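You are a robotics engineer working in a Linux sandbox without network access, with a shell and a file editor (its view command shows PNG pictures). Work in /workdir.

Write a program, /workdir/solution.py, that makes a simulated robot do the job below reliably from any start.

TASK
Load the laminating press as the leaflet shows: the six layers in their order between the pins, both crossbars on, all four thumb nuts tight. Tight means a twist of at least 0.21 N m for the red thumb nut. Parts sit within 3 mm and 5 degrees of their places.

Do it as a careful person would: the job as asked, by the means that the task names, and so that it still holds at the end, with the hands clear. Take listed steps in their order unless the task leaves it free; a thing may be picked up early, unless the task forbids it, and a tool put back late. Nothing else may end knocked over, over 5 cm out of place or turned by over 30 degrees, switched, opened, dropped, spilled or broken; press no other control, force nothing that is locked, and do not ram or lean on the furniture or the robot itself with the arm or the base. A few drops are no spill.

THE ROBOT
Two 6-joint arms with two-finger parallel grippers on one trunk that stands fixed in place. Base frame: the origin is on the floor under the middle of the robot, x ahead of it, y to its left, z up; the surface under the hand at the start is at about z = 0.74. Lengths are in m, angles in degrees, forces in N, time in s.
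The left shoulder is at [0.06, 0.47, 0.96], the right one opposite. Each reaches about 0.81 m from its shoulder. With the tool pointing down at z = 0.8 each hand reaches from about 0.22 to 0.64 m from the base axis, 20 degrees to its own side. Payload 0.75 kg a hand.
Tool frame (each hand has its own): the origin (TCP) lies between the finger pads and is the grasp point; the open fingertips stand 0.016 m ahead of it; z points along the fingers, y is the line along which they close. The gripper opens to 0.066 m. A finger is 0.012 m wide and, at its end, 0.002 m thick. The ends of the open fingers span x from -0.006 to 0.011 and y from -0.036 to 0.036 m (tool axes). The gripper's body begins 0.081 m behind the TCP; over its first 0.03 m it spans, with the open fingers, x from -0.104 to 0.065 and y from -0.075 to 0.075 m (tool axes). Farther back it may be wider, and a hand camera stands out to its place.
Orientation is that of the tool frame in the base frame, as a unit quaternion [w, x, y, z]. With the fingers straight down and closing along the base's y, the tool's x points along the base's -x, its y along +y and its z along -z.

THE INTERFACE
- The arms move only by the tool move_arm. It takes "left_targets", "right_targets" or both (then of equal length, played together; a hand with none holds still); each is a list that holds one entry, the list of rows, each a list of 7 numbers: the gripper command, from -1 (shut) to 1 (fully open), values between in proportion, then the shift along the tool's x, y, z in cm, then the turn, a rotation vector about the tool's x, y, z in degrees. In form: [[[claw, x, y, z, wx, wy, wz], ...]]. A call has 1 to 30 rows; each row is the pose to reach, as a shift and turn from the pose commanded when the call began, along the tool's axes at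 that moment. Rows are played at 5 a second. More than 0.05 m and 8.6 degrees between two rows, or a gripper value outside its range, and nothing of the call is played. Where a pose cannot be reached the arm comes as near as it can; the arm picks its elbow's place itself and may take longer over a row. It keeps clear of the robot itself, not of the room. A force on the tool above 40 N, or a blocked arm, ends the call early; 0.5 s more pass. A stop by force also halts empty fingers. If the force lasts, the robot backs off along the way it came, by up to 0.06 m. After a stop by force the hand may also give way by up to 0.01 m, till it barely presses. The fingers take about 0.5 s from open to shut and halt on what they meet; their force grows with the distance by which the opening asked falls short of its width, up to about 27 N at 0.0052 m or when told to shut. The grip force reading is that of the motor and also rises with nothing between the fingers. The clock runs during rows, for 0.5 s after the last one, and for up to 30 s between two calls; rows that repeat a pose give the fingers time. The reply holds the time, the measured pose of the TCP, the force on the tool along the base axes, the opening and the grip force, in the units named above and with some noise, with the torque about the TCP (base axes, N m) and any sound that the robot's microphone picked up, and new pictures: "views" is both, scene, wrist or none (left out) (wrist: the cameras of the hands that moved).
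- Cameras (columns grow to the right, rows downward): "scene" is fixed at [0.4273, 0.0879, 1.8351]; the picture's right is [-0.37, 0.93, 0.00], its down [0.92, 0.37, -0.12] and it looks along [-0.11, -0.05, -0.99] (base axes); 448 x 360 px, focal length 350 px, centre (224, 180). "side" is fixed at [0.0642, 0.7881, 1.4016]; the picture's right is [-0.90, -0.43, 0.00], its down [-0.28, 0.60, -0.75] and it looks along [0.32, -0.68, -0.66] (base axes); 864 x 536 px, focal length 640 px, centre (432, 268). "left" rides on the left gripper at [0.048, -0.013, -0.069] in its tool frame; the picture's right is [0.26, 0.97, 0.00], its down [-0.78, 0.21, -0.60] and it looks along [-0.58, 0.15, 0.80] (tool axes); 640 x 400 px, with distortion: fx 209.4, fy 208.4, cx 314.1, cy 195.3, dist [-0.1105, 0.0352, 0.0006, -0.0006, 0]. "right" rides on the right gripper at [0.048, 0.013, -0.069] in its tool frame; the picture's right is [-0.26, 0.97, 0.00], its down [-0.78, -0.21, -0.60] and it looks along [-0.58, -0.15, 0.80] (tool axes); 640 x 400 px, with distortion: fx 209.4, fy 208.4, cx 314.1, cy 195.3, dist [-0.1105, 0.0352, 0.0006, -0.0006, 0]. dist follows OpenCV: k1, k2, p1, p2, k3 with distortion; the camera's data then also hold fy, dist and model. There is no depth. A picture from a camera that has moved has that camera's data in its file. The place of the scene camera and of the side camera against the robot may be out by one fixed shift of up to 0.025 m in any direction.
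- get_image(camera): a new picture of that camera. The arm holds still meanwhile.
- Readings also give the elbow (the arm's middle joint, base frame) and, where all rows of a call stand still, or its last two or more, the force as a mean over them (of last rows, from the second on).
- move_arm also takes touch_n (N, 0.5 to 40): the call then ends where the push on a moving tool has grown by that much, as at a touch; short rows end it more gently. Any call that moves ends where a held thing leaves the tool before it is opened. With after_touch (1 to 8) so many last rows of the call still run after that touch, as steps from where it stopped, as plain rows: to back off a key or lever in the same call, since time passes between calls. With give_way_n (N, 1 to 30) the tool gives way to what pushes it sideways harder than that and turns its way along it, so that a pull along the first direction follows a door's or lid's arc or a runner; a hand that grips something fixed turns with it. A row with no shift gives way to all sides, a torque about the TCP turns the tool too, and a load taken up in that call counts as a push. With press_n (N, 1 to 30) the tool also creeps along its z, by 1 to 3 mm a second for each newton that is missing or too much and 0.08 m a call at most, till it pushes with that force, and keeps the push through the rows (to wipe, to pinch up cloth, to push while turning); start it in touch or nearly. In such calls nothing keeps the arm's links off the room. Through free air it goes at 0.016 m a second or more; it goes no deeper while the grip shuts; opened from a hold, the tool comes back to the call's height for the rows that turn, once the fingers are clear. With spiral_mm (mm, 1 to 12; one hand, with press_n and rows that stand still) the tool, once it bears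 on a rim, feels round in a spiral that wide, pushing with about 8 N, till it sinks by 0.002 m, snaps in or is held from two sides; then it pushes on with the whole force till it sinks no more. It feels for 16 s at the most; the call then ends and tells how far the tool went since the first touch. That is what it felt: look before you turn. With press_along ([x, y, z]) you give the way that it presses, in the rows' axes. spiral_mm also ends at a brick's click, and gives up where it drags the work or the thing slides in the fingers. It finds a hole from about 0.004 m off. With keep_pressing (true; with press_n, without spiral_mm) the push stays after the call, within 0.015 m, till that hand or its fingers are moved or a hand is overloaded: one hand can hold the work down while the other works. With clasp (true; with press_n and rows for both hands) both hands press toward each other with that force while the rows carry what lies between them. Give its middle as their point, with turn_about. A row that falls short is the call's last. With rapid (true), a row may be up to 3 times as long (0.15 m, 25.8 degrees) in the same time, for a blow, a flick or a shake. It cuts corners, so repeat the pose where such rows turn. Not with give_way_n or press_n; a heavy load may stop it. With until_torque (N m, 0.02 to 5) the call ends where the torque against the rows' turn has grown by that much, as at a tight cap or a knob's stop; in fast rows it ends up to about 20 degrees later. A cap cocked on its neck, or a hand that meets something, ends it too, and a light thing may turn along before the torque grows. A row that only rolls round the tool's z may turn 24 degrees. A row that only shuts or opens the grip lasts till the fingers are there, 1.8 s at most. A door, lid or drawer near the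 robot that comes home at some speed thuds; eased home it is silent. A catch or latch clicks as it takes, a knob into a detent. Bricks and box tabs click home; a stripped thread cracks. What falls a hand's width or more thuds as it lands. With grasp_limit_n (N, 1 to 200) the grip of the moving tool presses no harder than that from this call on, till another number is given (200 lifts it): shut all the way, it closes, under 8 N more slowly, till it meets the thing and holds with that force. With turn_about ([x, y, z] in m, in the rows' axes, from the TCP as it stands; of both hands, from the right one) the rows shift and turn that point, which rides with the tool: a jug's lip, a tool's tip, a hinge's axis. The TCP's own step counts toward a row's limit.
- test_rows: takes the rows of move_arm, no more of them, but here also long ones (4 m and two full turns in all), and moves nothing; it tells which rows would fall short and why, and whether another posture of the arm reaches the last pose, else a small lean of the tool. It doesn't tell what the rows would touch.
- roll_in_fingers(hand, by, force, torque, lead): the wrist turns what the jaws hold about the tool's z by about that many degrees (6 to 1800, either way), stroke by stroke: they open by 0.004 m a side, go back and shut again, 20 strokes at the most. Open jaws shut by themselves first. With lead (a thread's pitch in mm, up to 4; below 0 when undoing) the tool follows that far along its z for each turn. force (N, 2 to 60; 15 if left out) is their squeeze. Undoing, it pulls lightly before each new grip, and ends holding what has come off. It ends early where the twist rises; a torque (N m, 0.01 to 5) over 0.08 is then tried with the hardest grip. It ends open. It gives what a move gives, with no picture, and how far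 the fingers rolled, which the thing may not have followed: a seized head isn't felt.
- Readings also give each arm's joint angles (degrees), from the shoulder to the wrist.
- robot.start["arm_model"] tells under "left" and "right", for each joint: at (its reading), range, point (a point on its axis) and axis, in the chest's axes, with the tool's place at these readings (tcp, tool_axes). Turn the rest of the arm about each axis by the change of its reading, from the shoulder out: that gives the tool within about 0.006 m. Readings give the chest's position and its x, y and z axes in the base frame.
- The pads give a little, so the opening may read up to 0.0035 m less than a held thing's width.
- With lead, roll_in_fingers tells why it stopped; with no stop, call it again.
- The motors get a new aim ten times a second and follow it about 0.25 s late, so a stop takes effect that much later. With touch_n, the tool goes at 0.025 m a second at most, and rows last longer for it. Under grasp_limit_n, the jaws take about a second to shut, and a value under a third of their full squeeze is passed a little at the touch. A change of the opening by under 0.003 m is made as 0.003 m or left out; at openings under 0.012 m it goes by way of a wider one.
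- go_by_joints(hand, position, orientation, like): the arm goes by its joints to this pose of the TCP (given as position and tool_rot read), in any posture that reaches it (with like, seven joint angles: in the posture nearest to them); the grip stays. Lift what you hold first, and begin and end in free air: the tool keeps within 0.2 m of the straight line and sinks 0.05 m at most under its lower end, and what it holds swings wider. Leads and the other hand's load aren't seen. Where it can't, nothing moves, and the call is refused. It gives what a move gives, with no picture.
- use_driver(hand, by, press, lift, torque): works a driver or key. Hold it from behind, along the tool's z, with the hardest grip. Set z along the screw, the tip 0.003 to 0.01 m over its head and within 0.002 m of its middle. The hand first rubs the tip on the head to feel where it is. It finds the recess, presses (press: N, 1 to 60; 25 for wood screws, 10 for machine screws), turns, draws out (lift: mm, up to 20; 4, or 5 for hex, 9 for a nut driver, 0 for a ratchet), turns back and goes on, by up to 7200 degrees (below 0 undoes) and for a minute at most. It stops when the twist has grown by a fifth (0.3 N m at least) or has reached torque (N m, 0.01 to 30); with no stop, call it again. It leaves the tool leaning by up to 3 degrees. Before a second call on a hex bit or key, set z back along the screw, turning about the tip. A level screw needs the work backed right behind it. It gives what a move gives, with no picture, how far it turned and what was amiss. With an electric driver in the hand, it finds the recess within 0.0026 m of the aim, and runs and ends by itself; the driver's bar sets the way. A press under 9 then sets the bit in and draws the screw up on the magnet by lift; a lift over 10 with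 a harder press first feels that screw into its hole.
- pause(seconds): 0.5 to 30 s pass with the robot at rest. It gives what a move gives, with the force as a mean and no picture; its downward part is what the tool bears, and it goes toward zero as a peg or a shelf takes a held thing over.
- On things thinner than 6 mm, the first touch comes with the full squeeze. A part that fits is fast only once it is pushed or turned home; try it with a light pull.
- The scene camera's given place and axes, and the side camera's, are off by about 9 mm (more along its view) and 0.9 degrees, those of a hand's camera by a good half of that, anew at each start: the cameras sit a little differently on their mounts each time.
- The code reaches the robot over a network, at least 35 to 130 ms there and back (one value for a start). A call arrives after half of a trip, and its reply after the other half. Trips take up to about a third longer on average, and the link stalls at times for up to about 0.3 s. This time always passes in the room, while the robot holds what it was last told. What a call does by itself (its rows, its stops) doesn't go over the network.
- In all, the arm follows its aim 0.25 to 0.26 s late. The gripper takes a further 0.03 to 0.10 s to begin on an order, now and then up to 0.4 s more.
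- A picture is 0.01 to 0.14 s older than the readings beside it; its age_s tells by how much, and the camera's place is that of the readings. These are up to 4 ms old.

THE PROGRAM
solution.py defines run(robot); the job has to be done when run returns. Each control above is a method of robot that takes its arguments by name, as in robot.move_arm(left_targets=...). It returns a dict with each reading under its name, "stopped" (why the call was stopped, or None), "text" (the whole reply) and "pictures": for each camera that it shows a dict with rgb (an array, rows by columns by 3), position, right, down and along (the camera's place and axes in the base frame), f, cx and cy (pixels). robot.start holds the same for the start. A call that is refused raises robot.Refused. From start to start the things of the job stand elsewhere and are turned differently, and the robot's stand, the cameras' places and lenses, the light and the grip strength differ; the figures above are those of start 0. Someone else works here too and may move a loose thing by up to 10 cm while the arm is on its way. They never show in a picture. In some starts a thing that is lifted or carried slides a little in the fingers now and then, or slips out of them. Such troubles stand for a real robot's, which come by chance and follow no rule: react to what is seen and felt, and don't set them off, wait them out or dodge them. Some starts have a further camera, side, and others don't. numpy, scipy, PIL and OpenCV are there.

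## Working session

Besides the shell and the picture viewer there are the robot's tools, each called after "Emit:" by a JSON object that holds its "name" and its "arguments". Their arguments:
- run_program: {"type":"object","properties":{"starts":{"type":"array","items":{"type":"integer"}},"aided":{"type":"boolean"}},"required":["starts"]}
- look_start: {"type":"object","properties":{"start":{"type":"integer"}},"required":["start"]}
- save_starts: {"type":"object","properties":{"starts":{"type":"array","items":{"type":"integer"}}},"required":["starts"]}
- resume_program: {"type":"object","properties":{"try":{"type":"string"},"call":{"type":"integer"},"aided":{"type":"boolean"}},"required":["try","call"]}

Start 0 reads:
time_s: 0.0
left_position: [0.3117, 0.1693, 1.054]
left_tool_rot: [-0.004, 0.001, 1.0, 0.005]
left_wrist_force: [1.1, -0.1, -0.7]
left_ft_torque: [0.02, 0.01, -0.02]
left_opening: 0.0661
left_gripper_force: 0.1
left_joint angles: [50.1, 6.8, 0.0, 82.7, 0.0, 91.3, 50.0]
left_elbow: [0.1211, 0.397, 1.251]
right_position: [0.2795, -0.0755, 1.0669]
right_tool_rot: [-0.003, 0.0, 1.0, -0.006]
right_wrist_force: [-0.4, -0.4, -0.5]
right_ft_torque: [0.04, -0.01, -0.02]
right_opening: 0.0661
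right_gripper_force: 0.0
right_joint angles: [60.9, 19.7, 0.0, 61.8, 0.0, 99.2, 60.9]
right_elbow: [0.1359, -0.333, 1.2221]
chest position: [0.0002, 0.0001, 0.96]
chest axes: [[1.0, -0.0002, 0.0], [0.0002, 1.0, 0.0], [0.0, 0.0, 1.0]]
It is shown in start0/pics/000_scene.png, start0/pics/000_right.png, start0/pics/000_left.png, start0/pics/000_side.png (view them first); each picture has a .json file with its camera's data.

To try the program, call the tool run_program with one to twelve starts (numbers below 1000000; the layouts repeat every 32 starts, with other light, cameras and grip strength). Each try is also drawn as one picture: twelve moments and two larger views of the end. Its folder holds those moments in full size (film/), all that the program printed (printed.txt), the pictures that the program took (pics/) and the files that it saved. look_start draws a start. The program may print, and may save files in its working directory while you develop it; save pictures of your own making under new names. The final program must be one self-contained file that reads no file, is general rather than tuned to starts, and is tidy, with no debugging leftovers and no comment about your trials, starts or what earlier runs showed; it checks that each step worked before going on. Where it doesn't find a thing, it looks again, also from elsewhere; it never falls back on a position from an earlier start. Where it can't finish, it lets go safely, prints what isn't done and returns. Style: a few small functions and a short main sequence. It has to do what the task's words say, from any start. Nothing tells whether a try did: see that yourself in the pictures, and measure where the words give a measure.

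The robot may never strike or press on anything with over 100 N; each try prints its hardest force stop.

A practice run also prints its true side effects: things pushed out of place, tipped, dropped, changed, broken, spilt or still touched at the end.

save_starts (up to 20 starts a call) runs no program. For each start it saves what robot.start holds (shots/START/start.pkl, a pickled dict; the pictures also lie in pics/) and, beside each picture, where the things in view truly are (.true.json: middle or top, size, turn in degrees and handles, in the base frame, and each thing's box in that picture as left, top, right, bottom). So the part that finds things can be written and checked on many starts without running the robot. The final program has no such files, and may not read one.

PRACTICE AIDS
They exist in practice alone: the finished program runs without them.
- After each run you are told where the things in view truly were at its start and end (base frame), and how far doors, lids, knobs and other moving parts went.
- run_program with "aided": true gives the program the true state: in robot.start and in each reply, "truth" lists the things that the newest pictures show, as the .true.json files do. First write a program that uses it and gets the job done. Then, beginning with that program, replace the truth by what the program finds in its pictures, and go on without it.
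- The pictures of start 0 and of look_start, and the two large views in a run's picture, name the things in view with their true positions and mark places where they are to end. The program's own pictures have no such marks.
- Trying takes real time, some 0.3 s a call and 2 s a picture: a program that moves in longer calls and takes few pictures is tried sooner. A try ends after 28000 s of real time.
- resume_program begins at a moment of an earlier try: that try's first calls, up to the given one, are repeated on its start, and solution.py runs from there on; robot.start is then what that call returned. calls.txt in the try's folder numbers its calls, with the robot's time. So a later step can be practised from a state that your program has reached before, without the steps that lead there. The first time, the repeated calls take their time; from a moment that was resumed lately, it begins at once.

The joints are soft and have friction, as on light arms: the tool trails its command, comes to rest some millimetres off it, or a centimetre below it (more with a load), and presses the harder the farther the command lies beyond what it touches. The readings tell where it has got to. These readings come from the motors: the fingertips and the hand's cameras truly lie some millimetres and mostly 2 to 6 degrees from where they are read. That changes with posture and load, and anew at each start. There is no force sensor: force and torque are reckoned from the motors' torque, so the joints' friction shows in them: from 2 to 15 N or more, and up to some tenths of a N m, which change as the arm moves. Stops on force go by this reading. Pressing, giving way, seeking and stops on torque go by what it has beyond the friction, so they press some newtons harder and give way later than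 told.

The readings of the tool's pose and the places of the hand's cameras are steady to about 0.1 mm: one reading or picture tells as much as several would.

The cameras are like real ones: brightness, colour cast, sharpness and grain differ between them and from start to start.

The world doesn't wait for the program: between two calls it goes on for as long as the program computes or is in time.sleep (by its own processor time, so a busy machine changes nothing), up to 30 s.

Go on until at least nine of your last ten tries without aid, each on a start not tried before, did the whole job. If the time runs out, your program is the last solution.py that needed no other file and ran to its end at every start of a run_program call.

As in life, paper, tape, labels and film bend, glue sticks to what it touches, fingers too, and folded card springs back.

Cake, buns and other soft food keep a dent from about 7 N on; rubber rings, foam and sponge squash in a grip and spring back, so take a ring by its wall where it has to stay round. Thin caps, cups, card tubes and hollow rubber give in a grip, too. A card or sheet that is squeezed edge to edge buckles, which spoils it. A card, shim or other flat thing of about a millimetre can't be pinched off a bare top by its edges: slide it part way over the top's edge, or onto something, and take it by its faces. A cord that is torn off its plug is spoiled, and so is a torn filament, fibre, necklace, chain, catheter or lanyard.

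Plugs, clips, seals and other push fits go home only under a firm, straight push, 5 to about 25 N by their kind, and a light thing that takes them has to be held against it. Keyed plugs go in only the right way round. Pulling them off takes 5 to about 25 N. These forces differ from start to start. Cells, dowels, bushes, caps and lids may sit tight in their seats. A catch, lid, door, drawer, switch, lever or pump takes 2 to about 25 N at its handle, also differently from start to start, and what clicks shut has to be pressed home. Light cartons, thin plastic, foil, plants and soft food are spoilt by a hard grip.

```bash
cd /workdir; ls -laR . | head -50; for f in start0/pics/*.json; do echo $f; cat $f; echo; done; nproc; free -g; python3 --version
```

```text
.:
total 16
drwxr-xr-x  4 agent agent 4096 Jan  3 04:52 .
drwxr-xr-x 22 root  root  4096 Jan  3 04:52 ..
drwxr-xr-x  2 agent agent 4096 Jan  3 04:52 pics
drwxr-xr-x  3 agent agent 4096 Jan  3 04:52 start0

./pics:
total 8
drwxr-xr-x 2 agent agent 4096 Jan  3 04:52 .
drwxr-xr-x 4 agent agent 4096 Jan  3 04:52 ..

./start0:
total 12
drwxr-xr-x 3 agent agent 4096 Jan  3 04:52 .
drwxr-xr-x 4 agent agent 4096 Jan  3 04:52 ..
drwxr-xr-x 2 agent agent 4096 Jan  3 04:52 pics

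./start0/pics:
total 1660
drwxr-xr-x 2 agent agent   4096 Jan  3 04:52 .
drwxr-xr-x 3 agent agent   4096 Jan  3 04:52 ..
-rw-r--r-- 1 agent agent    276 Jan  1  1970 000_left.json
-rw-r--r-- 1 agent agent 362665 Jan  1  1970 000_left.png
-rw-r--r-- 1 agent agent    278 Jan  1  1970 000_right.json
-rw-r--r-- 1 agent agent 371672 Jan  1  1970 000_right.png
-rw-r--r-- 1 agent agent    198 Jan  1  1970 000_scene.json
-rw-r--r-- 1 agent agent 275157 Jan  1  1970 000_scene.png
-rw-r--r-- 1 agent agent    199 Jan  1  1970 000_side.json
-rw-r--r-- 1 agent agent 656399 Jan  1  1970 000_side.png
start0/pics/000_left.json
{"position": [0.2641, 0.1551, 1.1236], "right": [-0.2544, 0.967, 0.0116], "down": [0.7811, 0.1984, 0.5921], "along": [0.5702, 0.1597, -0.8059], "f": 209.4, "cx": 314.1, "cy": 195.3, "fy": 208.4, "dist": [-0.1105, 0.0352, 0.0006, -0.0006, 0], "model": "radial", "age_s": 0.022}
start0/pics/000_right.json
{"position": [0.2337, -0.0626, 1.1359], "right": [0.257, 0.9663, -0.0136], "down": [0.7789, -0.1988, 0.5948], "along": [0.572, -0.1635, -0.8038], "f": 209.4, "cx": 314.1, "cy": 195.3, "fy": 208.4, "dist": [-0.1105, 0.0352, 0.0006, -0.0006, 0], "model": "radial", "age_s": 0.046}
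start0/pics/000_scene.json
{"position": [0.4273, 0.0879, 1.8351], "right": [-0.3699, 0.9291, 0.0], "down": [0.9221, 0.3671, -0.1221], "along": [-0.1134, -0.0452, -0.9925], "f": 350.4, "cx": 224.0, "cy": 180.0, "age_s": 0.027}
start0/pics/000_side.json
{"position": [0.0642, 0.7881, 1.4016], "right": [-0.9045, -0.4264, 0.0], "down": [-0.2835, 0.6014, -0.7469], "along": [0.3185, -0.6756, -0.6649], "f": 640.1, "cx": 432.0, "cy": 268.0, "age_s": 0.019}
2
               total        used        free      shared  buff/cache   available
Mem:               3           0           3           0           0           3
Swap:              0           0           0
Python 3.13.15
```

View /workdir/start0/pics/000_scene.png

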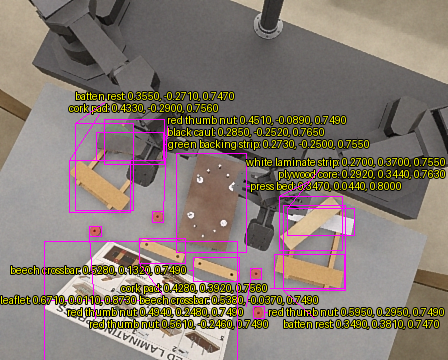

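View /workdir/start0/pics/000_side.png

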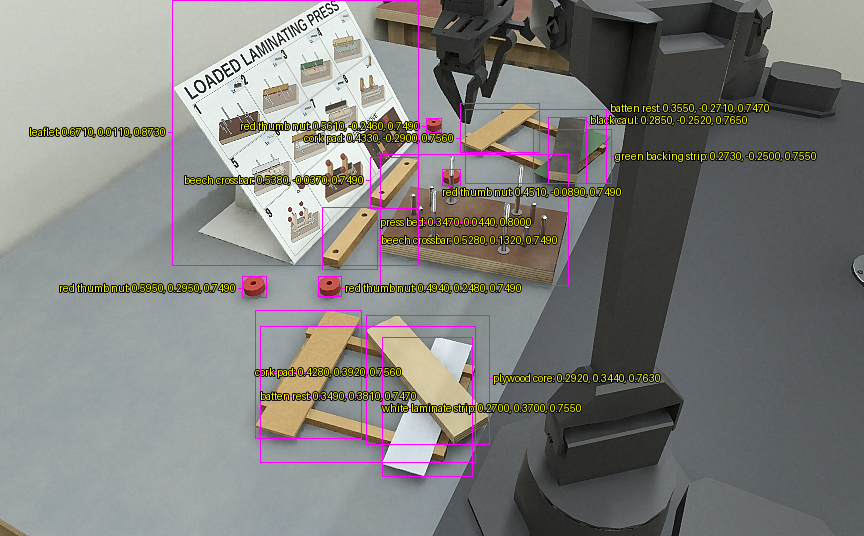

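View /workdir/start0/pics/000_left.png

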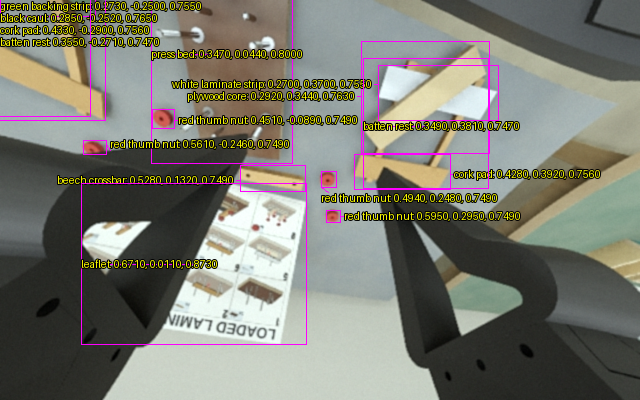

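View /workdir/start0/pics/000_right.png

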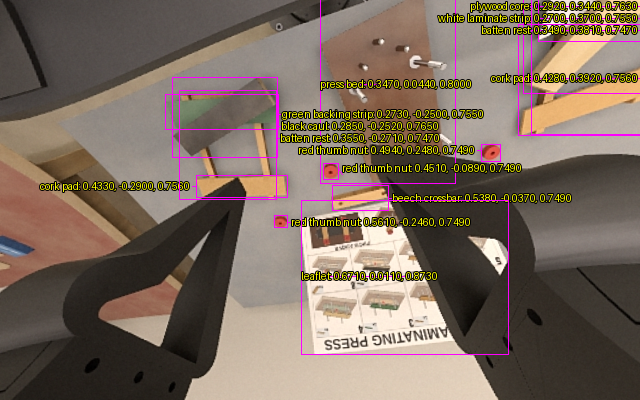

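Emit:
{"name": "save_starts", "arguments": {"starts": [0,1,2,3,4,5,6,7,8,9,10,11,12,13,14,15,16,17,18,19]}}

```text
shots/0: start.pkl, pics/000_scene.true.json, pics/000_right.true.json, pics/000_left.true.json, pics/000_side.true.json
shots/1: start.pkl, pics/000_scene.true.json, pics/000_right.true.json, pics/000_left.true.json, pics/000_side.true.json
shots/2: start.pkl, pics/000_scene.true.json, pics/000_right.true.json, pics/000_left.true.json, pics/000_side.true.json
shots/3: start.pkl, pics/000_scene.true.json, pics/000_right.true.json, pics/000_left.true.json, pics/000_side.true.json
shots/4: start.pkl, pics/000_scene.true.json, pics/000_right.true.json, pics/000_left.true.json, pics/000_side.true.json
shots/5: start.pkl, pics/000_scene.true.json, pics/000_right.true.json, pics/000_left.true.json, pics/000_side.true.json
shots/6: start.pkl, pics/000_scene.true.json, pics/000_right.true.json, pics/000_left.true.json, pics/000_side.true.json
shots/7: start.pkl, pics/000_scene.true.json, pics/000_right.true.json, pics/000_left.true.json, pics/000_side.true.json
shots/8: start.pkl, pics/000_scene.true.json, pics/000_right.true.json, pics/000_left.true.json, pics/000_side.true.json
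shots/9: start.pkl, pics/000_scene.true.json, pics/000_right.true.json, pics/000_left.true.json, pics/000_side.true.json
shots/10: start.pkl, pics/000_scene.true.json, pics/000_right.true.json, pics/000_left.true.json, pics/000_side.true.json
shots/11: start.pkl, pics/000_scene.true.json, pics/000_right.true.json, pics/000_left.true.json, pics/000_side.true.json
shots/12: start.pkl, pics/000_scene.true.json, pics/000_right.true.json, pics/000_left.true.json, pics/000_side.true.json
shots/13: start.pkl, pics/000_scene.true.json, pics/000_right.true.json, pics/000_left.true.json, pics/000_side.true.json
shots/14: start.pkl, pics/000_scene.true.json, pics/000_right.true.json, pics/000_left.true.json, pics/000_side.true.json
shots/15: start.pkl, pics/000_scene.true.json, pics/000_right.true.json, pics/000_left.true.json, pics/000_side.true.json
shots/16: start.pkl, pics/000_scene.true.json, pics/000_right.true.json, pics/000_left.true.json, pics/000_side.true.json
shots/17: start.pkl, pics/000_scene.true.json, pics/000_right.true.json, pics/000_left.true.json, pics/000_side.true.json
shots/18: start.pkl, pics/000_scene.true.json, pics/000_right.true.json, pics/000_left.true.json, pics/000_side.true.json
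shots/19: start.pkl, pics/000_scene.true.json, pics/000_right.true.json, pics/000_left.true.json, pics/000_side.true.json
```

Emit:
{"name": "save_starts", "arguments": {"starts": [20,21,22,23,24,25,26,27,28,29,30,31,32,33,34,35,36,37,38,39]}}

```text
shots/20: start.pkl, pics/000_scene.true.json, pics/000_right.true.json, pics/000_left.true.json, pics/000_side.true.json
shots/21: start.pkl, pics/000_scene.true.json, pics/000_right.true.json, pics/000_left.true.json, pics/000_side.true.json
shots/22: start.pkl, pics/000_scene.true.json, pics/000_right.true.json, pics/000_left.true.json, pics/000_side.true.json
shots/23: start.pkl, pics/000_scene.true.json, pics/000_right.true.json, pics/000_left.true.json, pics/000_side.true.json
shots/24: start.pkl, pics/000_scene.true.json, pics/000_right.true.json, pics/000_left.true.json, pics/000_side.true.json
shots/25: start.pkl, pics/000_scene.true.json, pics/000_right.true.json, pics/000_left.true.json, pics/000_side.true.json
shots/26: start.pkl, pics/000_scene.true.json, pics/000_right.true.json, pics/000_left.true.json, pics/000_side.true.json
shots/27: start.pkl, pics/000_scene.true.json, pics/000_right.true.json, pics/000_left.true.json, pics/000_side.true.json
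shots/28: start.pkl, pics/000_scene.true.json, pics/000_right.true.json, pics/000_left.true.json, pics/000_side.true.json
shots/29: start.pkl, pics/000_scene.true.json, pics/000_right.true.json, pics/000_left.true.json, pics/000_side.true.json
shots/30: start.pkl, pics/000_scene.true.json, pics/000_right.true.json, pics/000_left.true.json, pics/000_side.true.json
shots/31: start.pkl, pics/000_scene.true.json, pics/000_right.true.json, pics/000_left.true.json, pics/000_side.true.json
shots/32: start.pkl, pics/000_scene.true.json, pics/000_right.true.json, pics/000_left.true.json, pics/000_side.true.json
shots/33: start.pkl, pics/000_scene.true.json, pics/000_right.true.json, pics/000_left.true.json, pics/000_side.true.json
shots/34: start.pkl, pics/000_scene.true.json, pics/000_right.true.json, pics/000_left.true.json, pics/000_side.true.json
shots/35: start.pkl, pics/000_scene.true.json, pics/000_right.true.json, pics/000_left.true.json, pics/000_side.true.json
shots/36: start.pkl, pics/000_scene.true.json, pics/000_right.true.json, pics/000_left.true.json, pics/000_side.true.json
shots/37: start.pkl, pics/000_scene.true.json, pics/000_right.true.json, pics/000_left.true.json, pics/000_side.true.json
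shots/38: start.pkl, pics/000_scene.true.json, pics/000_right.true.json, pics/000_left.true.json, pics/000_side.true.json
shots/39: start.pkl, pics/000_scene.true.json, pics/000_right.true.json, pics/000_left.true.json, pics/000_side.true.json
```

```bash
cd /workdir; ls shots/0 shots/0/pics; cat shots/0/pics/000_scene.true.json; echo; python3 -c "
import pickle
d=pickle.load(open('shots/0/start.pkl','rb'))
for k,v in d.items():
    if k=='pictures':
        for c,p in v.items(): print(c,{a:(b.shape if a=='rgb' else b) for a,b in p.items()})
    else: print(k,repr(v))
"; pip list 2>/dev/null
```

```text
shots/0:
pics
start.pkl

shots/0/pics:
000_left.json
000_left.png
000_left.true.json
000_right.json
000_right.png
000_right.true.json
000_scene.json
000_scene.png
000_scene.true.json
000_side.json
000_side.png
000_side.true.json
{"time_s": 0.0, "things": [{"name": "press bed", "centre": [0.347, 0.044, 0.8], "size": [0.27, 0.15, 0.12], "yaw": 9.0, "tilt": 0, "foot_top_z": [0.74, 0.86], "box": [176, 153, 246, 252]}, {"name": "cork pad", "centre": [0.428, 0.392, 0.756], "size": [0.2, 0.05, 0.005], "yaw": -82.0, "tilt": 0, "foot_top_z": [0.754, 0.759], "box": [274, 254, 344, 288]}, {"name": "green backing strip", "centre": [0.273, -0.25, 0.755], "size": [0.2, 0.05, 0.002], "yaw": -104.0, "tilt": 0, "foot_top_z": [0.754, 0.756], "box": [104, 119, 164, 164]}, {"name": "plywood core", "centre": [0.292, 0.344, 0.763], "size": [0.2, 0.05, 0.015], "yaw": 150.0, "tilt": 0, "foot_top_z": [0.756, 0.771], "box": [279, 196, 342, 250]}, {"name": "white laminate strip", "centre": [0.27, 0.37, 0.755], "size": [0.2, 0.05, 0.002], "yaw": -82.0, "tilt": 0, "foot_top_z": [0.754, 0.756], "box": [287, 208, 354, 235]}, {"name": "cork pad", "centre": [0.433, -0.29, 0.756], "size": [0.2, 0.05, 0.005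], "yaw": -104.0, "tilt": 0, "foot_top_z": [0.754, 0.759], "box": [69, 160, 130, 212]}, {"name": "black caul", "centre": [0.285, -0.252, 0.765], "size": [0.2, 0.05, 0.018], "yaw": 102.0, "tilt": 0, "foot_top_z": [0.756, 0.774], "box": [96, 132, 163, 160]}, {"name": "beech crossbar", "centre": [0.528, 0.132, 0.749], "size": [0.136, 0.028, 0.018], "yaw": -86.0, "tilt": 0, "foot_top_z": [0.74, 0.758], "box": [193, 257, 239, 281]}, {"name": "beech crossbar", "centre": [0.538, -0.037, 0.749], "size": [0.136, 0.028, 0.018], "yaw": -88.0, "tilt": 0, "foot_top_z": [0.74, 0.758], "box": [139, 238, 185, 263]}, {"name": "red thumb nut", "centre": [0.595, 0.295, 0.749], "size": [0.032, 0.032, 0.018], "yaw": 92.0, "tilt": 0, "foot_top_z": [0.74, 0.758], "box": [253, 306, 264, 318]}, {"name": "red thumb nut", "centre": [0.494, 0.248, 0.749], "size": [0.032, 0.032, 0.018], "yaw": 86.0, "tilt": 0, "foot_top_z": [0.74, 0.758], "box": [250, 268, 261, 279]}, {"name": "red thumb nut", "centre": [0.451, -0.089, 0.749], "size": [0.032, 0.032, 0.018], "yaw": -55.0, "tilt": 0, "foot_top_z": [0.74, 0.758], "box": [152, 211, 163, 222]}, {"name": "red thumb nut", "centre": [0.561, -0.246, 0.749], "size": [0.032, 0.032, 0.018], "yaw": -83.0, "tilt": 0, "foot_top_z": [0.74, 0.758], "box": [89, 226, 101, 236]}, {"name": "batten rest", "centre": [0.349, 0.381, 0.747], "size": [0.138, 0.236, 0.014], "yaw": -82.0, "tilt": 0, "foot_top_z": [0.74, 0.754], "box": [283, 205, 345, 290]}, {"name": "batten rest", "centre": [0.355, -0.271, 0.747], "size": [0.138, 0.236, 0.014], "yaw": -104.0, "tilt": 0, "foot_top_z": [0.74, 0.754], "box": [75, 123, 133, 210]}, {"name": "leaflet", "centre": [0.671, 0.011, 0.873], "size": [0.42, 0.193, 0.265], "yaw": -90.0, "tilt": 0, "foot_top_z": [0.74, 1.005], "box": [44, 241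, 237, 360]}]}
stopped None
text 'time_s: 0.0\nleft_position: [0.3117, 0.1693, 1.054]\nleft_tool_rot: [-0.004, 0.001, 1.0, 0.005]\nleft_wrist_force: [1.1, -0.1, -0.7]\nleft_ft_torque: [0.02, 0.01, -0.02]\nleft_opening: 0.0661\nleft_gripper_force: 0.1\nleft_joint angles: [50.1, 6.8, 0.0, 82.7, 0.0, 91.3, 50.0]\nleft_elbow: [0.1211, 0.397, 1.251]\nright_position: [0.2795, -0.0755, 1.0669]\nright_tool_rot: [-0.003, 0.0, 1.0, -0.006]\nright_wrist_force: [-0.4, -0.4, -0.5]\nright_ft_torque: [0.04, -0.01, -0.02]\nright_opening: 0.0661\nright_gripper_force: 0.0\nright_joint angles: [60.9, 19.7, 0.0, 61.8, 0.0, 99.2, 60.9]\nright_elbow: [0.1359, -0.333, 1.2221]\nchest position: [0.0002, 0.0001, 0.96]\nchest axes: [[1.0, -0.0002, 0.0], [0.0002, 1.0, 0.0], [0.0, 0.0, 1.0]]'
time_s 0.0
left_position [0.3117, 0.1693, 1.054]
left_tool_rot [-0.004, 0.001, 1.0, 0.005]
left_wrist_force [1.1, -0.1, -0.7]
left_ft_torque [0.02, 0.01, -0.02]
left_opening 0.0661
left_gripper_force 0.1
left_joint angles [50.1, 6.8, 0.0, 82.7, 0.0, 91.3, 50.0]
left_elbow [0.1211, 0.397, 1.251]
right_position [0.2795, -0.0755, 1.0669]
right_tool_rot [-0.003, 0.0, 1.0, -0.006]
right_wrist_force [-0.4, -0.4, -0.5]
right_ft_torque [0.04, -0.01, -0.02]
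right_opening 0.0661
right_gripper_force 0.0
right_joint angles [60.9, 19.7, 0.0, 61.8, 0.0, 99.2, 60.9]
right_elbow [0.1359, -0.333, 1.2221]
chest position [0.0002, 0.0001, 0.96]
chest axes [[1.0, -0.0002, 0.0], [0.0002, 1.0, 0.0], [0.0, 0.0, 1.0]]
scene {'position': array([0.4273, 0.0879, 1.8351]), 'right': array([-0.3699,  0.9291,  0.    ]), 'down': array([ 0.9221,  0.3671, -0.1221]), 'along': array([-0.1134, -0.0452, -0.9925]), 'f': 350.4, 'cx': 224.0, 'cy': 180.0, 'age_s': 0.027, 'rgb': (360, 448, 3)}
right {'position': array([ 0.2337, -0.0626,  1.1359]), 'right': array([ 0.257 ,  0.9663, -0.0136]), 'down': array([ 0.7789, -0.1988,  0.5948]), 'along': array([ 0.572 , -0.1635, -0.8038]), 'f': 209.4, 'cx': 314.1, 'cy': 195.3, 'fy': 208.4, 'dist': array([-0.1105,  0.0352,  0.0006, -0.0006,  0.    ]), 'model': 'radial', 'age_s': 0.046, 'rgb': (400, 640, 3)}
left {'position': array([0.2641, 0.1551, 1.1236]), 'right': array([-0.2544,  0.967 ,  0.0116]), 'down': array([0.7811, 0.1984, 0.5921]), 'along': array([ 0.5702,  0.1597, -0.8059]), 'f': 209.4, 'cx': 314.1, 'cy': 195.3, 'fy': 208.4, 'dist': array([-0.1105,  0.0352,  0.0006, -0.0006,  0.    ]), 'model': 'radial', 'age_s': 0.022, 'rgb': (400, 640, 3)}
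side {'position': array([0.0642, 0.7881, 1.4016]), 'right': array([-0.9045, -0.4264,  0.    ]), 'down': array([-0.2835,  0.6014, -0.7469]), 'along': array([ 0.3185, -0.6756, -0.6649]), 'f': 640.1, 'cx': 432.0, 'cy': 268.0, 'age_s': 0.019, 'rgb': (536, 864, 3)}
arm_model {'left': {'at': [50.07, 6.81, 0.0, 82.65, -0.01, 91.33, 49.98], 'range': [[-175.0, 175.0], [-104.0, 70.0], [0.0, 0.0], [2.0, 178.0], [-175.0, 175.0], [-105.0, 126.0], [-175.0, 175.0]], 'point': [[0.06, 0.47, -0.048], [0.06, 0.47, 0.0], [0.06, 0.47, 0.0], [0.1208, 0.3974, 0.2908], [0.2491, 0.244, 0.2927], [0.3133, 0.1673, 0.2937], [0.3124, 0.1685, 0.1889]], 'axis': [[0.0, 0.0, -1.0], [0.7668, 0.6418, 0.0], [0.0, 0.0, 0.0], [0.7668, 0.6418, 0.0], [-0.6418, 0.7668, -0.0094], [0.7668, 0.6418, 0.0001], [0.0087, -0.0106, 0.9999]], 'slides': [False, False, False, False, False, False, False], 'tcp': [0.3117, 0.1695, 0.0939], 'tool_axes': [[-1.0, 0.0008, 0.0079], [0.0009, 0.9999, 0.0106], [-0.0079, 0.0106, -0.9999]]}, 'right': {'at': [60.9, 19.74, 0.0, 61.79, -0.02, 99.23, 60.86], 'range': [[-175.0, 175.0], [-104.0, 70.0], [0.0, 0.0], [2.0, 178.0], [-175.0, 175.0], [-105.0, 126.0], [-175.0, 175.0]], 'point': [[0.06, -0.47, -0.0481], [0.06, -0.47, 0.0], [0.06, -0.47, 0.0], [0.1365, -0.3325, 0.2623], [0.2327, -0.1597, 0.2917], [0.2808, -0.0732, 0.3065], [0.2802, -0.0744, 0.2018]], 'axis': [[0.0, 0.0, 1.0], [-0.8738, 0.4863, 0.0], [0.0, 0.0, 0.0], [-0.8738, 0.4863, 0.0], [0.481, 0.8642, 0.1474], [-0.8738, 0.4864, -0.0003], [-0.0061, -0.0116, -0.9999]], 'slides': [False, False, False, False, False, False, False], 'tcp': [0.2797, -0.0755, 0.1068], 'tool_axes': [[-1.0, 0.0002, 0.0053], [0.0001, 0.9999, -0.0116], [-0.0053, -0.0116, -0.9999]]}}
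```

```bash
cd /workdir; python3 -c "
import cv2,scipy,numpy; print(cv2.__version__, scipy.__version__, numpy.__version__)
import json
for s in range(34):
    th={}
    T=[]
    for c in ['scene','side','left','right']:
        for t in json.load(open(f'shots/{s}/pics/000_{c}.true.json'))['things']:
            k=(t['name'],tuple(t['centre']))
            if k not in th: th[k]=t
    print('---',s)
    for t in th.values(): print('  ',t['name'][:14].ljust(14),t['centre'],t['size'],t['yaw'],t['tilt'],t['foot_top_z'])
" > truth.txt; head -150 truth.txt
python3 -c "
from PIL import Image
im=Image.open('shots/0/pics/000_side.png').crop((160,0,620,300)).resize((1840,1200),Image.LANCZOS); im.save('pics/a.png')"
```

```text
4.12.0 1.16.1 2.3.5
--- 0
   press bed      [0.347, 0.044, 0.8] [0.27, 0.15, 0.12] 9.0 0 [0.74, 0.86]
   cork pad       [0.428, 0.392, 0.756] [0.2, 0.05, 0.005] -82.0 0 [0.754, 0.759]
   green backing  [0.273, -0.25, 0.755] [0.2, 0.05, 0.002] -104.0 0 [0.754, 0.756]
   plywood core   [0.292, 0.344, 0.763] [0.2, 0.05, 0.015] 150.0 0 [0.756, 0.771]
   white laminate [0.27, 0.37, 0.755] [0.2, 0.05, 0.002] -82.0 0 [0.754, 0.756]
   cork pad       [0.433, -0.29, 0.756] [0.2, 0.05, 0.005] -104.0 0 [0.754, 0.759]
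   black caul     [0.285, -0.252, 0.765] [0.2, 0.05, 0.018] 102.0 0 [0.756, 0.774]
   beech crossbar [0.528, 0.132, 0.749] [0.136, 0.028, 0.018] -86.0 0 [0.74, 0.758]
   beech crossbar [0.538, -0.037, 0.749] [0.136, 0.028, 0.018] -88.0 0 [0.74, 0.758]
   red thumb nut  [0.595, 0.295, 0.749] [0.032, 0.032, 0.018] 92.0 0 [0.74, 0.758]
   red thumb nut  [0.494, 0.248, 0.749] [0.032, 0.032, 0.018] 86.0 0 [0.74, 0.758]
   red thumb nut  [0.451, -0.089, 0.749] [0.032, 0.032, 0.018] -55.0 0 [0.74, 0.758]
   red thumb nut  [0.561, -0.246, 0.749] [0.032, 0.032, 0.018] -83.0 0 [0.74, 0.758]
   batten rest    [0.349, 0.381, 0.747] [0.138, 0.236, 0.014] -82.0 0 [0.74, 0.754]
   batten rest    [0.355, -0.271, 0.747] [0.138, 0.236, 0.014] -104.0 0 [0.74, 0.754]
   leaflet        [0.671, 0.011, 0.873] [0.42, 0.193, 0.265] -90.0 0 [0.74, 1.005]
--- 1
   press bed      [0.441, 0.056, 0.8] [0.27, 0.15, 0.12] -178.0 0 [0.74, 0.86]
   cork pad       [0.519, 0.265, 0.756] [0.2, 0.05, 0.005] -105.0 0 [0.754, 0.759]
   green backing  [0.361, -0.165, 0.755] [0.2, 0.05, 0.002] -90.0 0 [0.754, 0.756]
   plywood core   [0.47, 0.359, 0.76] [0.2, 0.05, 0.015] -100.0 7 [0.74, 0.781]
   white laminate [0.364, 0.305, 0.755] [0.2, 0.05, 0.002] -105.0 0 [0.754, 0.756]
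   cork pad       [0.526, -0.165, 0.756] [0.2, 0.05, 0.005] -90.0 0 [0.754, 0.759]
   black caul     [0.413, -0.161, 0.763] [0.2, 0.05, 0.018] -90.0 0 [0.754, 0.772]
   beech crossbar [0.679, 0.166, 0.749] [0.136, 0.028, 0.018] -87.0 0 [0.74, 0.758]
   beech crossbar [0.613, 0.15, 0.749] [0.136, 0.028, 0.018] -93.0 0 [0.74, 0.758]
   red thumb nut  [0.678, 0.363, 0.749] [0.032, 0.032, 0.018] -63.0 0 [0.74, 0.758]
   red thumb nut  [0.608, 0.343, 0.749] [0.032, 0.032, 0.018] -104.0 0 [0.74, 0.758]
   red thumb nut  [0.615, -0.077, 0.749] [0.032, 0.032, 0.018] 126.0 0 [0.74, 0.758]
   red thumb nut  [0.529, -0.305, 0.749] [0.032, 0.032, 0.018] 89.0 0 [0.74, 0.758]
   batten rest    [0.441, 0.285, 0.747] [0.138, 0.236, 0.014] -105.0 0 [0.74, 0.754]
   batten rest    [0.446, -0.165, 0.747] [0.138, 0.236, 0.014] -90.0 0 [0.74, 0.754]
   leaflet        [0.829, 0.173, 0.873] [0.42, 0.193, 0.265] -92.0 0 [0.74, 1.005]
--- 2
   press bed      [0.429, -0.03, 0.8] [0.27, 0.15, 0.12] -82.0 0 [0.74, 0.86]
   cork pad       [0.477, 0.235, 0.756] [0.2, 0.05, 0.005] -90.0 0 [0.754, 0.759]
   green backing  [0.327, -0.365, 0.755] [0.2, 0.05, 0.002] -81.0 0 [0.754, 0.756]
   plywood core   [0.315, 0.314, 0.763] [0.2, 0.05, 0.015] -64.0 0 [0.756, 0.771]
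   white laminate [0.317, 0.234, 0.755] [0.2, 0.05, 0.002] -90.0 0 [0.754, 0.756]
   cork pad       [0.49, -0.339, 0.756] [0.2, 0.05, 0.005] -81.0 0 [0.754, 0.759]
   black caul     [0.37, -0.327, 0.764] [0.2, 0.05, 0.018] 74.0 2 [0.753, 0.775]
   beech crossbar [0.603, 0.034, 0.749] [0.136, 0.028, 0.018] -105.0 0 [0.74, 0.758]
   beech crossbar [0.612, -0.121, 0.749] [0.136, 0.028, 0.018] -108.0 0 [0.74, 0.758]
   red thumb nut  [0.691, 0.283, 0.749] [0.032, 0.032, 0.018] 111.0 0 [0.74, 0.758]
   red thumb nut  [0.56, 0.288, 0.749] [0.032, 0.032, 0.018] -54.0 0 [0.74, 0.758]
   red thumb nut  [0.619, -0.243, 0.749] [0.032, 0.032, 0.018] -119.0 0 [0.74, 0.758]
   red thumb nut  [0.679, -0.249, 0.749] [0.032, 0.032, 0.018] -100.0 0 [0.74, 0.758]
   batten rest    [0.397, 0.234, 0.747] [0.138, 0.236, 0.014] -90.0 0 [0.74, 0.754]
   batten rest    [0.411, -0.352, 0.747] [0.138, 0.236, 0.014] -81.0 0 [0.74, 0.754]
--- 3
   press bed      [0.465, 0.014, 0.8] [0.27, 0.15, 0.12] -91.0 0 [0.74, 0.86]
   cork pad       [0.469, 0.316, 0.756] [0.2, 0.05, 0.005] -84.0 0 [0.754, 0.759]
   green backing  [0.324, -0.252, 0.755] [0.2, 0.05, 0.002] -90.0 0 [0.754, 0.756]
   plywood core   [0.293, 0.368, 0.763] [0.2, 0.05, 0.015] 113.0 0 [0.756, 0.771]
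   white laminate [0.31, 0.299, 0.755] [0.2, 0.05, 0.002] -84.0 0 [0.754, 0.756]
   cork pad       [0.489, -0.254, 0.756] [0.2, 0.05, 0.005] -90.0 0 [0.754, 0.759]
   black caul     [0.371, -0.277, 0.764] [0.2, 0.05, 0.018] -93.0 2 [0.754, 0.774]
   beech crossbar [0.621, 0.105, 0.749] [0.136, 0.028, 0.018] -93.0 0 [0.74, 0.758]
   beech crossbar [0.593, -0.082, 0.749] [0.136, 0.028, 0.018] -77.0 0 [0.74, 0.758]
   red thumb nut  [0.64, 0.287, 0.749] [0.032, 0.032, 0.018] -104.0 0 [0.74, 0.758]
   red thumb nut  [0.577, 0.23, 0.749] [0.032, 0.032, 0.018] -69.0 0 [0.74, 0.758]
   red thumb nut  [0.574, -0.211, 0.749] [0.032, 0.032, 0.018] 112.0 0 [0.74, 0.758]
   red thumb nut  [0.6, -0.366, 0.749] [0.032, 0.032, 0.018] 37.0 0 [0.74, 0.758]
   batten rest    [0.409, -0.253, 0.747] [0.138, 0.236, 0.014] -90.0 0 [0.74, 0.754]
   batten rest    [0.39, 0.308, 0.747] [0.138, 0.236, 0.014] -84.0 0 [0.74, 0.754]
   leaflet        [0.771, -0.115, 0.873] [0.42, 0.193, 0.265] -95.0 0 [0.74, 1.005]
--- 4
   press bed      [0.356, -0.141, 0.8] [0.27, 0.15, 0.12] 178.0 0 [0.74, 0.86]
   cork pad       [0.422, 0.266, 0.756] [0.2, 0.05, 0.005] -65.0 0 [0.754, 0.759]
   green backing  [0.278, -0.366, 0.755] [0.2, 0.05, 0.002] -93.0 0 [0.754, 0.756]
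   plywood core   [0.296, 0.025, 0.747] [0.2, 0.05, 0.015] -7.0 0 [0.74, 0.755]
   white laminate [0.278, 0.198, 0.755] [0.2, 0.05, 0.002] -65.0 0 [0.754, 0.756]
   cork pad       [0.443, -0.375, 0.756] [0.2, 0.05, 0.005] -93.0 0 [0.754, 0.759]
   black caul     [0.258, -0.345, 0.765] [0.2, 0.05, 0.018] -97.0 0 [0.756, 0.774]
   beech crossbar [0.546, 0.003, 0.749] [0.136, 0.028, 0.018] -90.0 0 [0.74, 0.758]
   beech crossbar [0.536, -0.203, 0.749] [0.136, 0.028, 0.018] -89.0 0 [0.74, 0.758]
   red thumb nut  [0.554, 0.256, 0.749] [0.032, 0.032, 0.018] -163.0 0 [0.74, 0.758]
   red thumb nut  [0.462, 0.059, 0.749] [0.032, 0.032, 0.018] -163.0 0 [0.74, 0.758]
   red thumb nut  [0.637, -0.322, 0.749] [0.032, 0.032, 0.018] 55.0 0 [0.74, 0.758]
   red thumb nut  [0.587, -0.434, 0.749] [0.032, 0.032, 0.018] -30.0 0 [0.74, 0.758]
   batten rest    [0.35, 0.232, 0.747] [0.138, 0.236, 0.014] -65.0 0 [0.74, 0.754]
   batten rest    [0.363, -0.371, 0.747] [0.138, 0.236, 0.014] -93.0 0 [0.74, 0.754]
   leaflet        [0.681, -0.063, 0.873] [0.42, 0.193, 0.265] -92.0 0 [0.74, 1.005]
--- 5
   press bed      [0.356, -0.015, 0.8] [0.27, 0.15, 0.12] -89.0 0 [0.74, 0.86]
   cork pad       [0.416, 0.304, 0.756] [0.2, 0.05, 0.005] -91.0 0 [0.754, 0.759]
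   green backing  [0.271, -0.286, 0.755] [0.2, 0.05, 0.002] -88.0 0 [0.754, 0.756]
   plywood core   [0.33, 0.272, 0.761] [0.2, 0.05, 0.015] 76.0 0 [0.754, 0.769]
   white laminate [0.257, 0.308, 0.755] [0.2, 0.05, 0.002] -91.0 0 [0.754, 0.756]
   cork pad       [0.436, -0.281, 0.756] [0.2, 0.05, 0.005] -88.0 0 [0.754, 0.759]
   black caul     [0.287, -0.36, 0.765] [0.2, 0.05, 0.018] -112.0 0 [0.756, 0.774]
   beech crossbar [0.479, 0.089, 0.749] [0.136, 0.028, 0.018] -83.0 0 [0.74, 0.758]
   beech crossbar [0.557, -0.083, 0.749] [0.136, 0.028, 0.018] -82.0 0 [0.74, 0.758]
   red thumb nut  [0.631, 0.316, 0.749] [0.032, 0.032, 0.018] -123.0 0 [0.74, 0.758]
   red thumb nut  [0.6, 0.124, 0.749] [0.032, 0.032, 0.018] -84.0 0 [0.74, 0.758]
   red thumb nut  [0.566, -0.191, 0.749] [0.032, 0.032, 0.018] -113.0 0 [0.74, 0.758]
   red thumb nut  [0.549, -0.384, 0.749] [0.032, 0.032, 0.018] 129.0 0 [0.74, 0.758]
   batten rest    [0.356, -0.284, 0.747] [0.138, 0.236, 0.014] -88.0 0 [0.74, 0.754]
   batten rest    [0.337, 0.306, 0.747] [0.138, 0.236, 0.014] -91.0 0 [0.74, 0.754]
--- 6
   press bed      [0.398, 0.039, 0.8] [0.27, 0.15, 0.12] 174.0 0 [0.74, 0.86]
   cork pad       [0.46, 0.269, 0.756] [0.2, 0.05, 0.005] -91.0 0 [0.754, 0.759]
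   green backing  [0.314, -0.301, 0.755] [0.2, 0.05, 0.002] -104.0 0 [0.754, 0.756]
   plywood core   [0.321, 0.26, 0.763] [0.2, 0.05, 0.015] 64.0 0 [0.756, 0.771]
   white laminate [0.3, 0.272, 0.755] [0.2, 0.05, 0.002] -91.0 0 [0.754, 0.756]
   cork pad       [0.475, -0.34, 0.756] [0.2, 0.05, 0.005] -104.0 0 [0.754, 0.759]
   black caul     [0.338, -0.343, 0.765] [0.2, 0.05, 0.018] 93.0 3 [0.753, 0.776]
   beech crossbar [0.58, 0.098, 0.749] [0.136, 0.028, 0.018] -95.0 0 [0.74, 0.758]
   beech crossbar [0.509, -0.135, 0.749] [0.136, 0.028, 0.018] -89.0 0 [0.74, 0.758]
   red thumb nut  [0.595, 0.328, 0.749] [0.032, 0.032, 0.018] -97.0 0 [0.74, 0.758]
   red thumb nut  [0.555, 0.255, 0.749] [0.032, 0.032, 0.018] -11.0 0 [0.74, 0.758]
   red thumb nut  [0.563, -0.148, 0.749] [0.032, 0.032, 0.018] -171.0 0 [0.74, 0.758]
   red thumb nut  [0.676, -0.259, 0.749] [0.032, 0.032, 0.018] 73.0 0 [0.74, 0.758]
   batten rest    [0.397, -0.321, 0.747] [0.138, 0.236, 0.014] -104.0 0 [0.74, 0.754]
   batten rest    [0.38, 0.271, 0.747] [0.138, 0.236, 0.014] -91.0 0 [0.74, 0.754]
--- 7
   press bed      [0.399, -0.076, 0.8] [0.27, 0.15, 0.12] 177.0 0 [0.74, 0.86]
   cork pad       [0.474, 0.305, 0.756] [0.2, 0.05, 0.005] -95.0 0 [0.754, 0.759]
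   green backing  [0.303, -0.283, 0.755] [0.2, 0.05, 0.002] -90.0 0 [0.754, 0.756]
   plywood core   [0.278, 0.18, 0.757] [0.2, 0.05, 0.015] 77.0 5 [0.74, 0.774]
   white laminate [0.315, 0.319, 0.761] [0.2, 0.05, 0.002] -95.0 5 [0.751, 0.771]
   cork pad       [0.468, -0.284, 0.756] [0.2, 0.05, 0.005] -90.0 0 [0.754, 0.759]
   black caul     [0.318, -0.285, 0.765] [0.2, 0.05, 0.018] -135.0 0 [0.756, 0.774]
   beech crossbar [0.605, 0.027, 0.749] [0.136, 0.028, 0.018] -81.0 0 [0.74, 0.758]
   beech crossbar [0.574, -0.146, 0.749] [0.136, 0.028, 0.018] 94.0 0 [0.74, 0.758]
   red thumb nut  [0.584, 0.265, 0.749] [0.032, 0.032, 0.018] -142.0 0 [0.74, 0.758]
   red thumb nut  [0.515, 0.16, 0.749] [0.032, 0.032, 0.018] -90.0 0 [0.74, 0.758]
   red thumb nut  [0.655, -0.217, 0.749] [0.032, 0.032, 0.018] 72.0 0 [0.74, 0.758]
   red thumb nut  [0.679, -0.308, 0.749] [0.032, 0.032, 0.018] 167.0 0 [0.74, 0.758]
   batten rest    [0.394, 0.312, 0.747] [0.138, 0.236, 0.014] -95.0 0 [0.74, 0.754]
   batten rest    [0.388, -0.284, 0.747] [0.138, 0.236, 0.014] -90.0 0 [0.74, 0.754]
   leaflet        [0.745, 0.036, 0.873] [0.42, 0.193, 0.265] -90.0 0 [0.74, 1.005]
--- 8
   press bed      [0.391, -0.003, 0.8] [0.27, 0.15, 0.12] -82.0 0 [0.74, 0.86]
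   cork pad       [0.478, 0.324, 0.756] [0.2, 0.05, 0.005] -78.0 0 [0.754, 0.759]
   green backing  [0.304, -0.312, 0.755] [0.2, 0.05, 0.002] -88.0 0 [0.754, 0.756]
   plywood core   [0.335, 0.299, 0.763] [0.2, 0.05, 0.015] -122.0 0 [0.756, 0.771]
   white laminate [0.321, 0.291, 0.755] [0.2, 0.05, 0.002] -78.0 0 [0.754, 0.756]
   cork pad       [0.469, -0.306, 0.756] [0.2, 0.05, 0.005] -88.0 0 [0.754, 0.759]
   black caul     [0.356, -0.338, 0.764] [0.2, 0.05, 0.018] -58.0 1 [0.754, 0.775]
   beech crossbar [0.542, 0.093, 0.749] [0.136, 0.028, 0.018] 112.0 0 [0.74, 0.758]
   beech crossbar [0.555, -0.1, 0.749] [0.136, 0.028, 0.018] -116.0 0 [0.74, 0.758]
   red thumb nut  [0.639, 0.25, 0.749] [0.032, 0.032, 0.018] 160.0 0 [0.74, 0.758]
   red thumb nut  [0.617, 0.187, 0.749] [0.032, 0.032, 0.018] -75.0 0 [0.74, 0.758]
   red thumb nut  [0.614, -0.244, 0.749] [0.032, 0.032, 0.018] 32.0 0 [0.74, 0.758]
   red thumb nut  [0.563, -0.338, 0.749] [0.032, 0.032, 0.018] 136.0 0 [0.74, 0.758]
   batten rest    [0.389, -0.309, 0.747] [0.138, 0.236, 0.014] -88.0 0 [0.74, 0.754]
   batten rest    [0.399, 0.308, 0.747] [0.138, 0.236, 0.014] -78.0 0 [0.74, 0.754]
```

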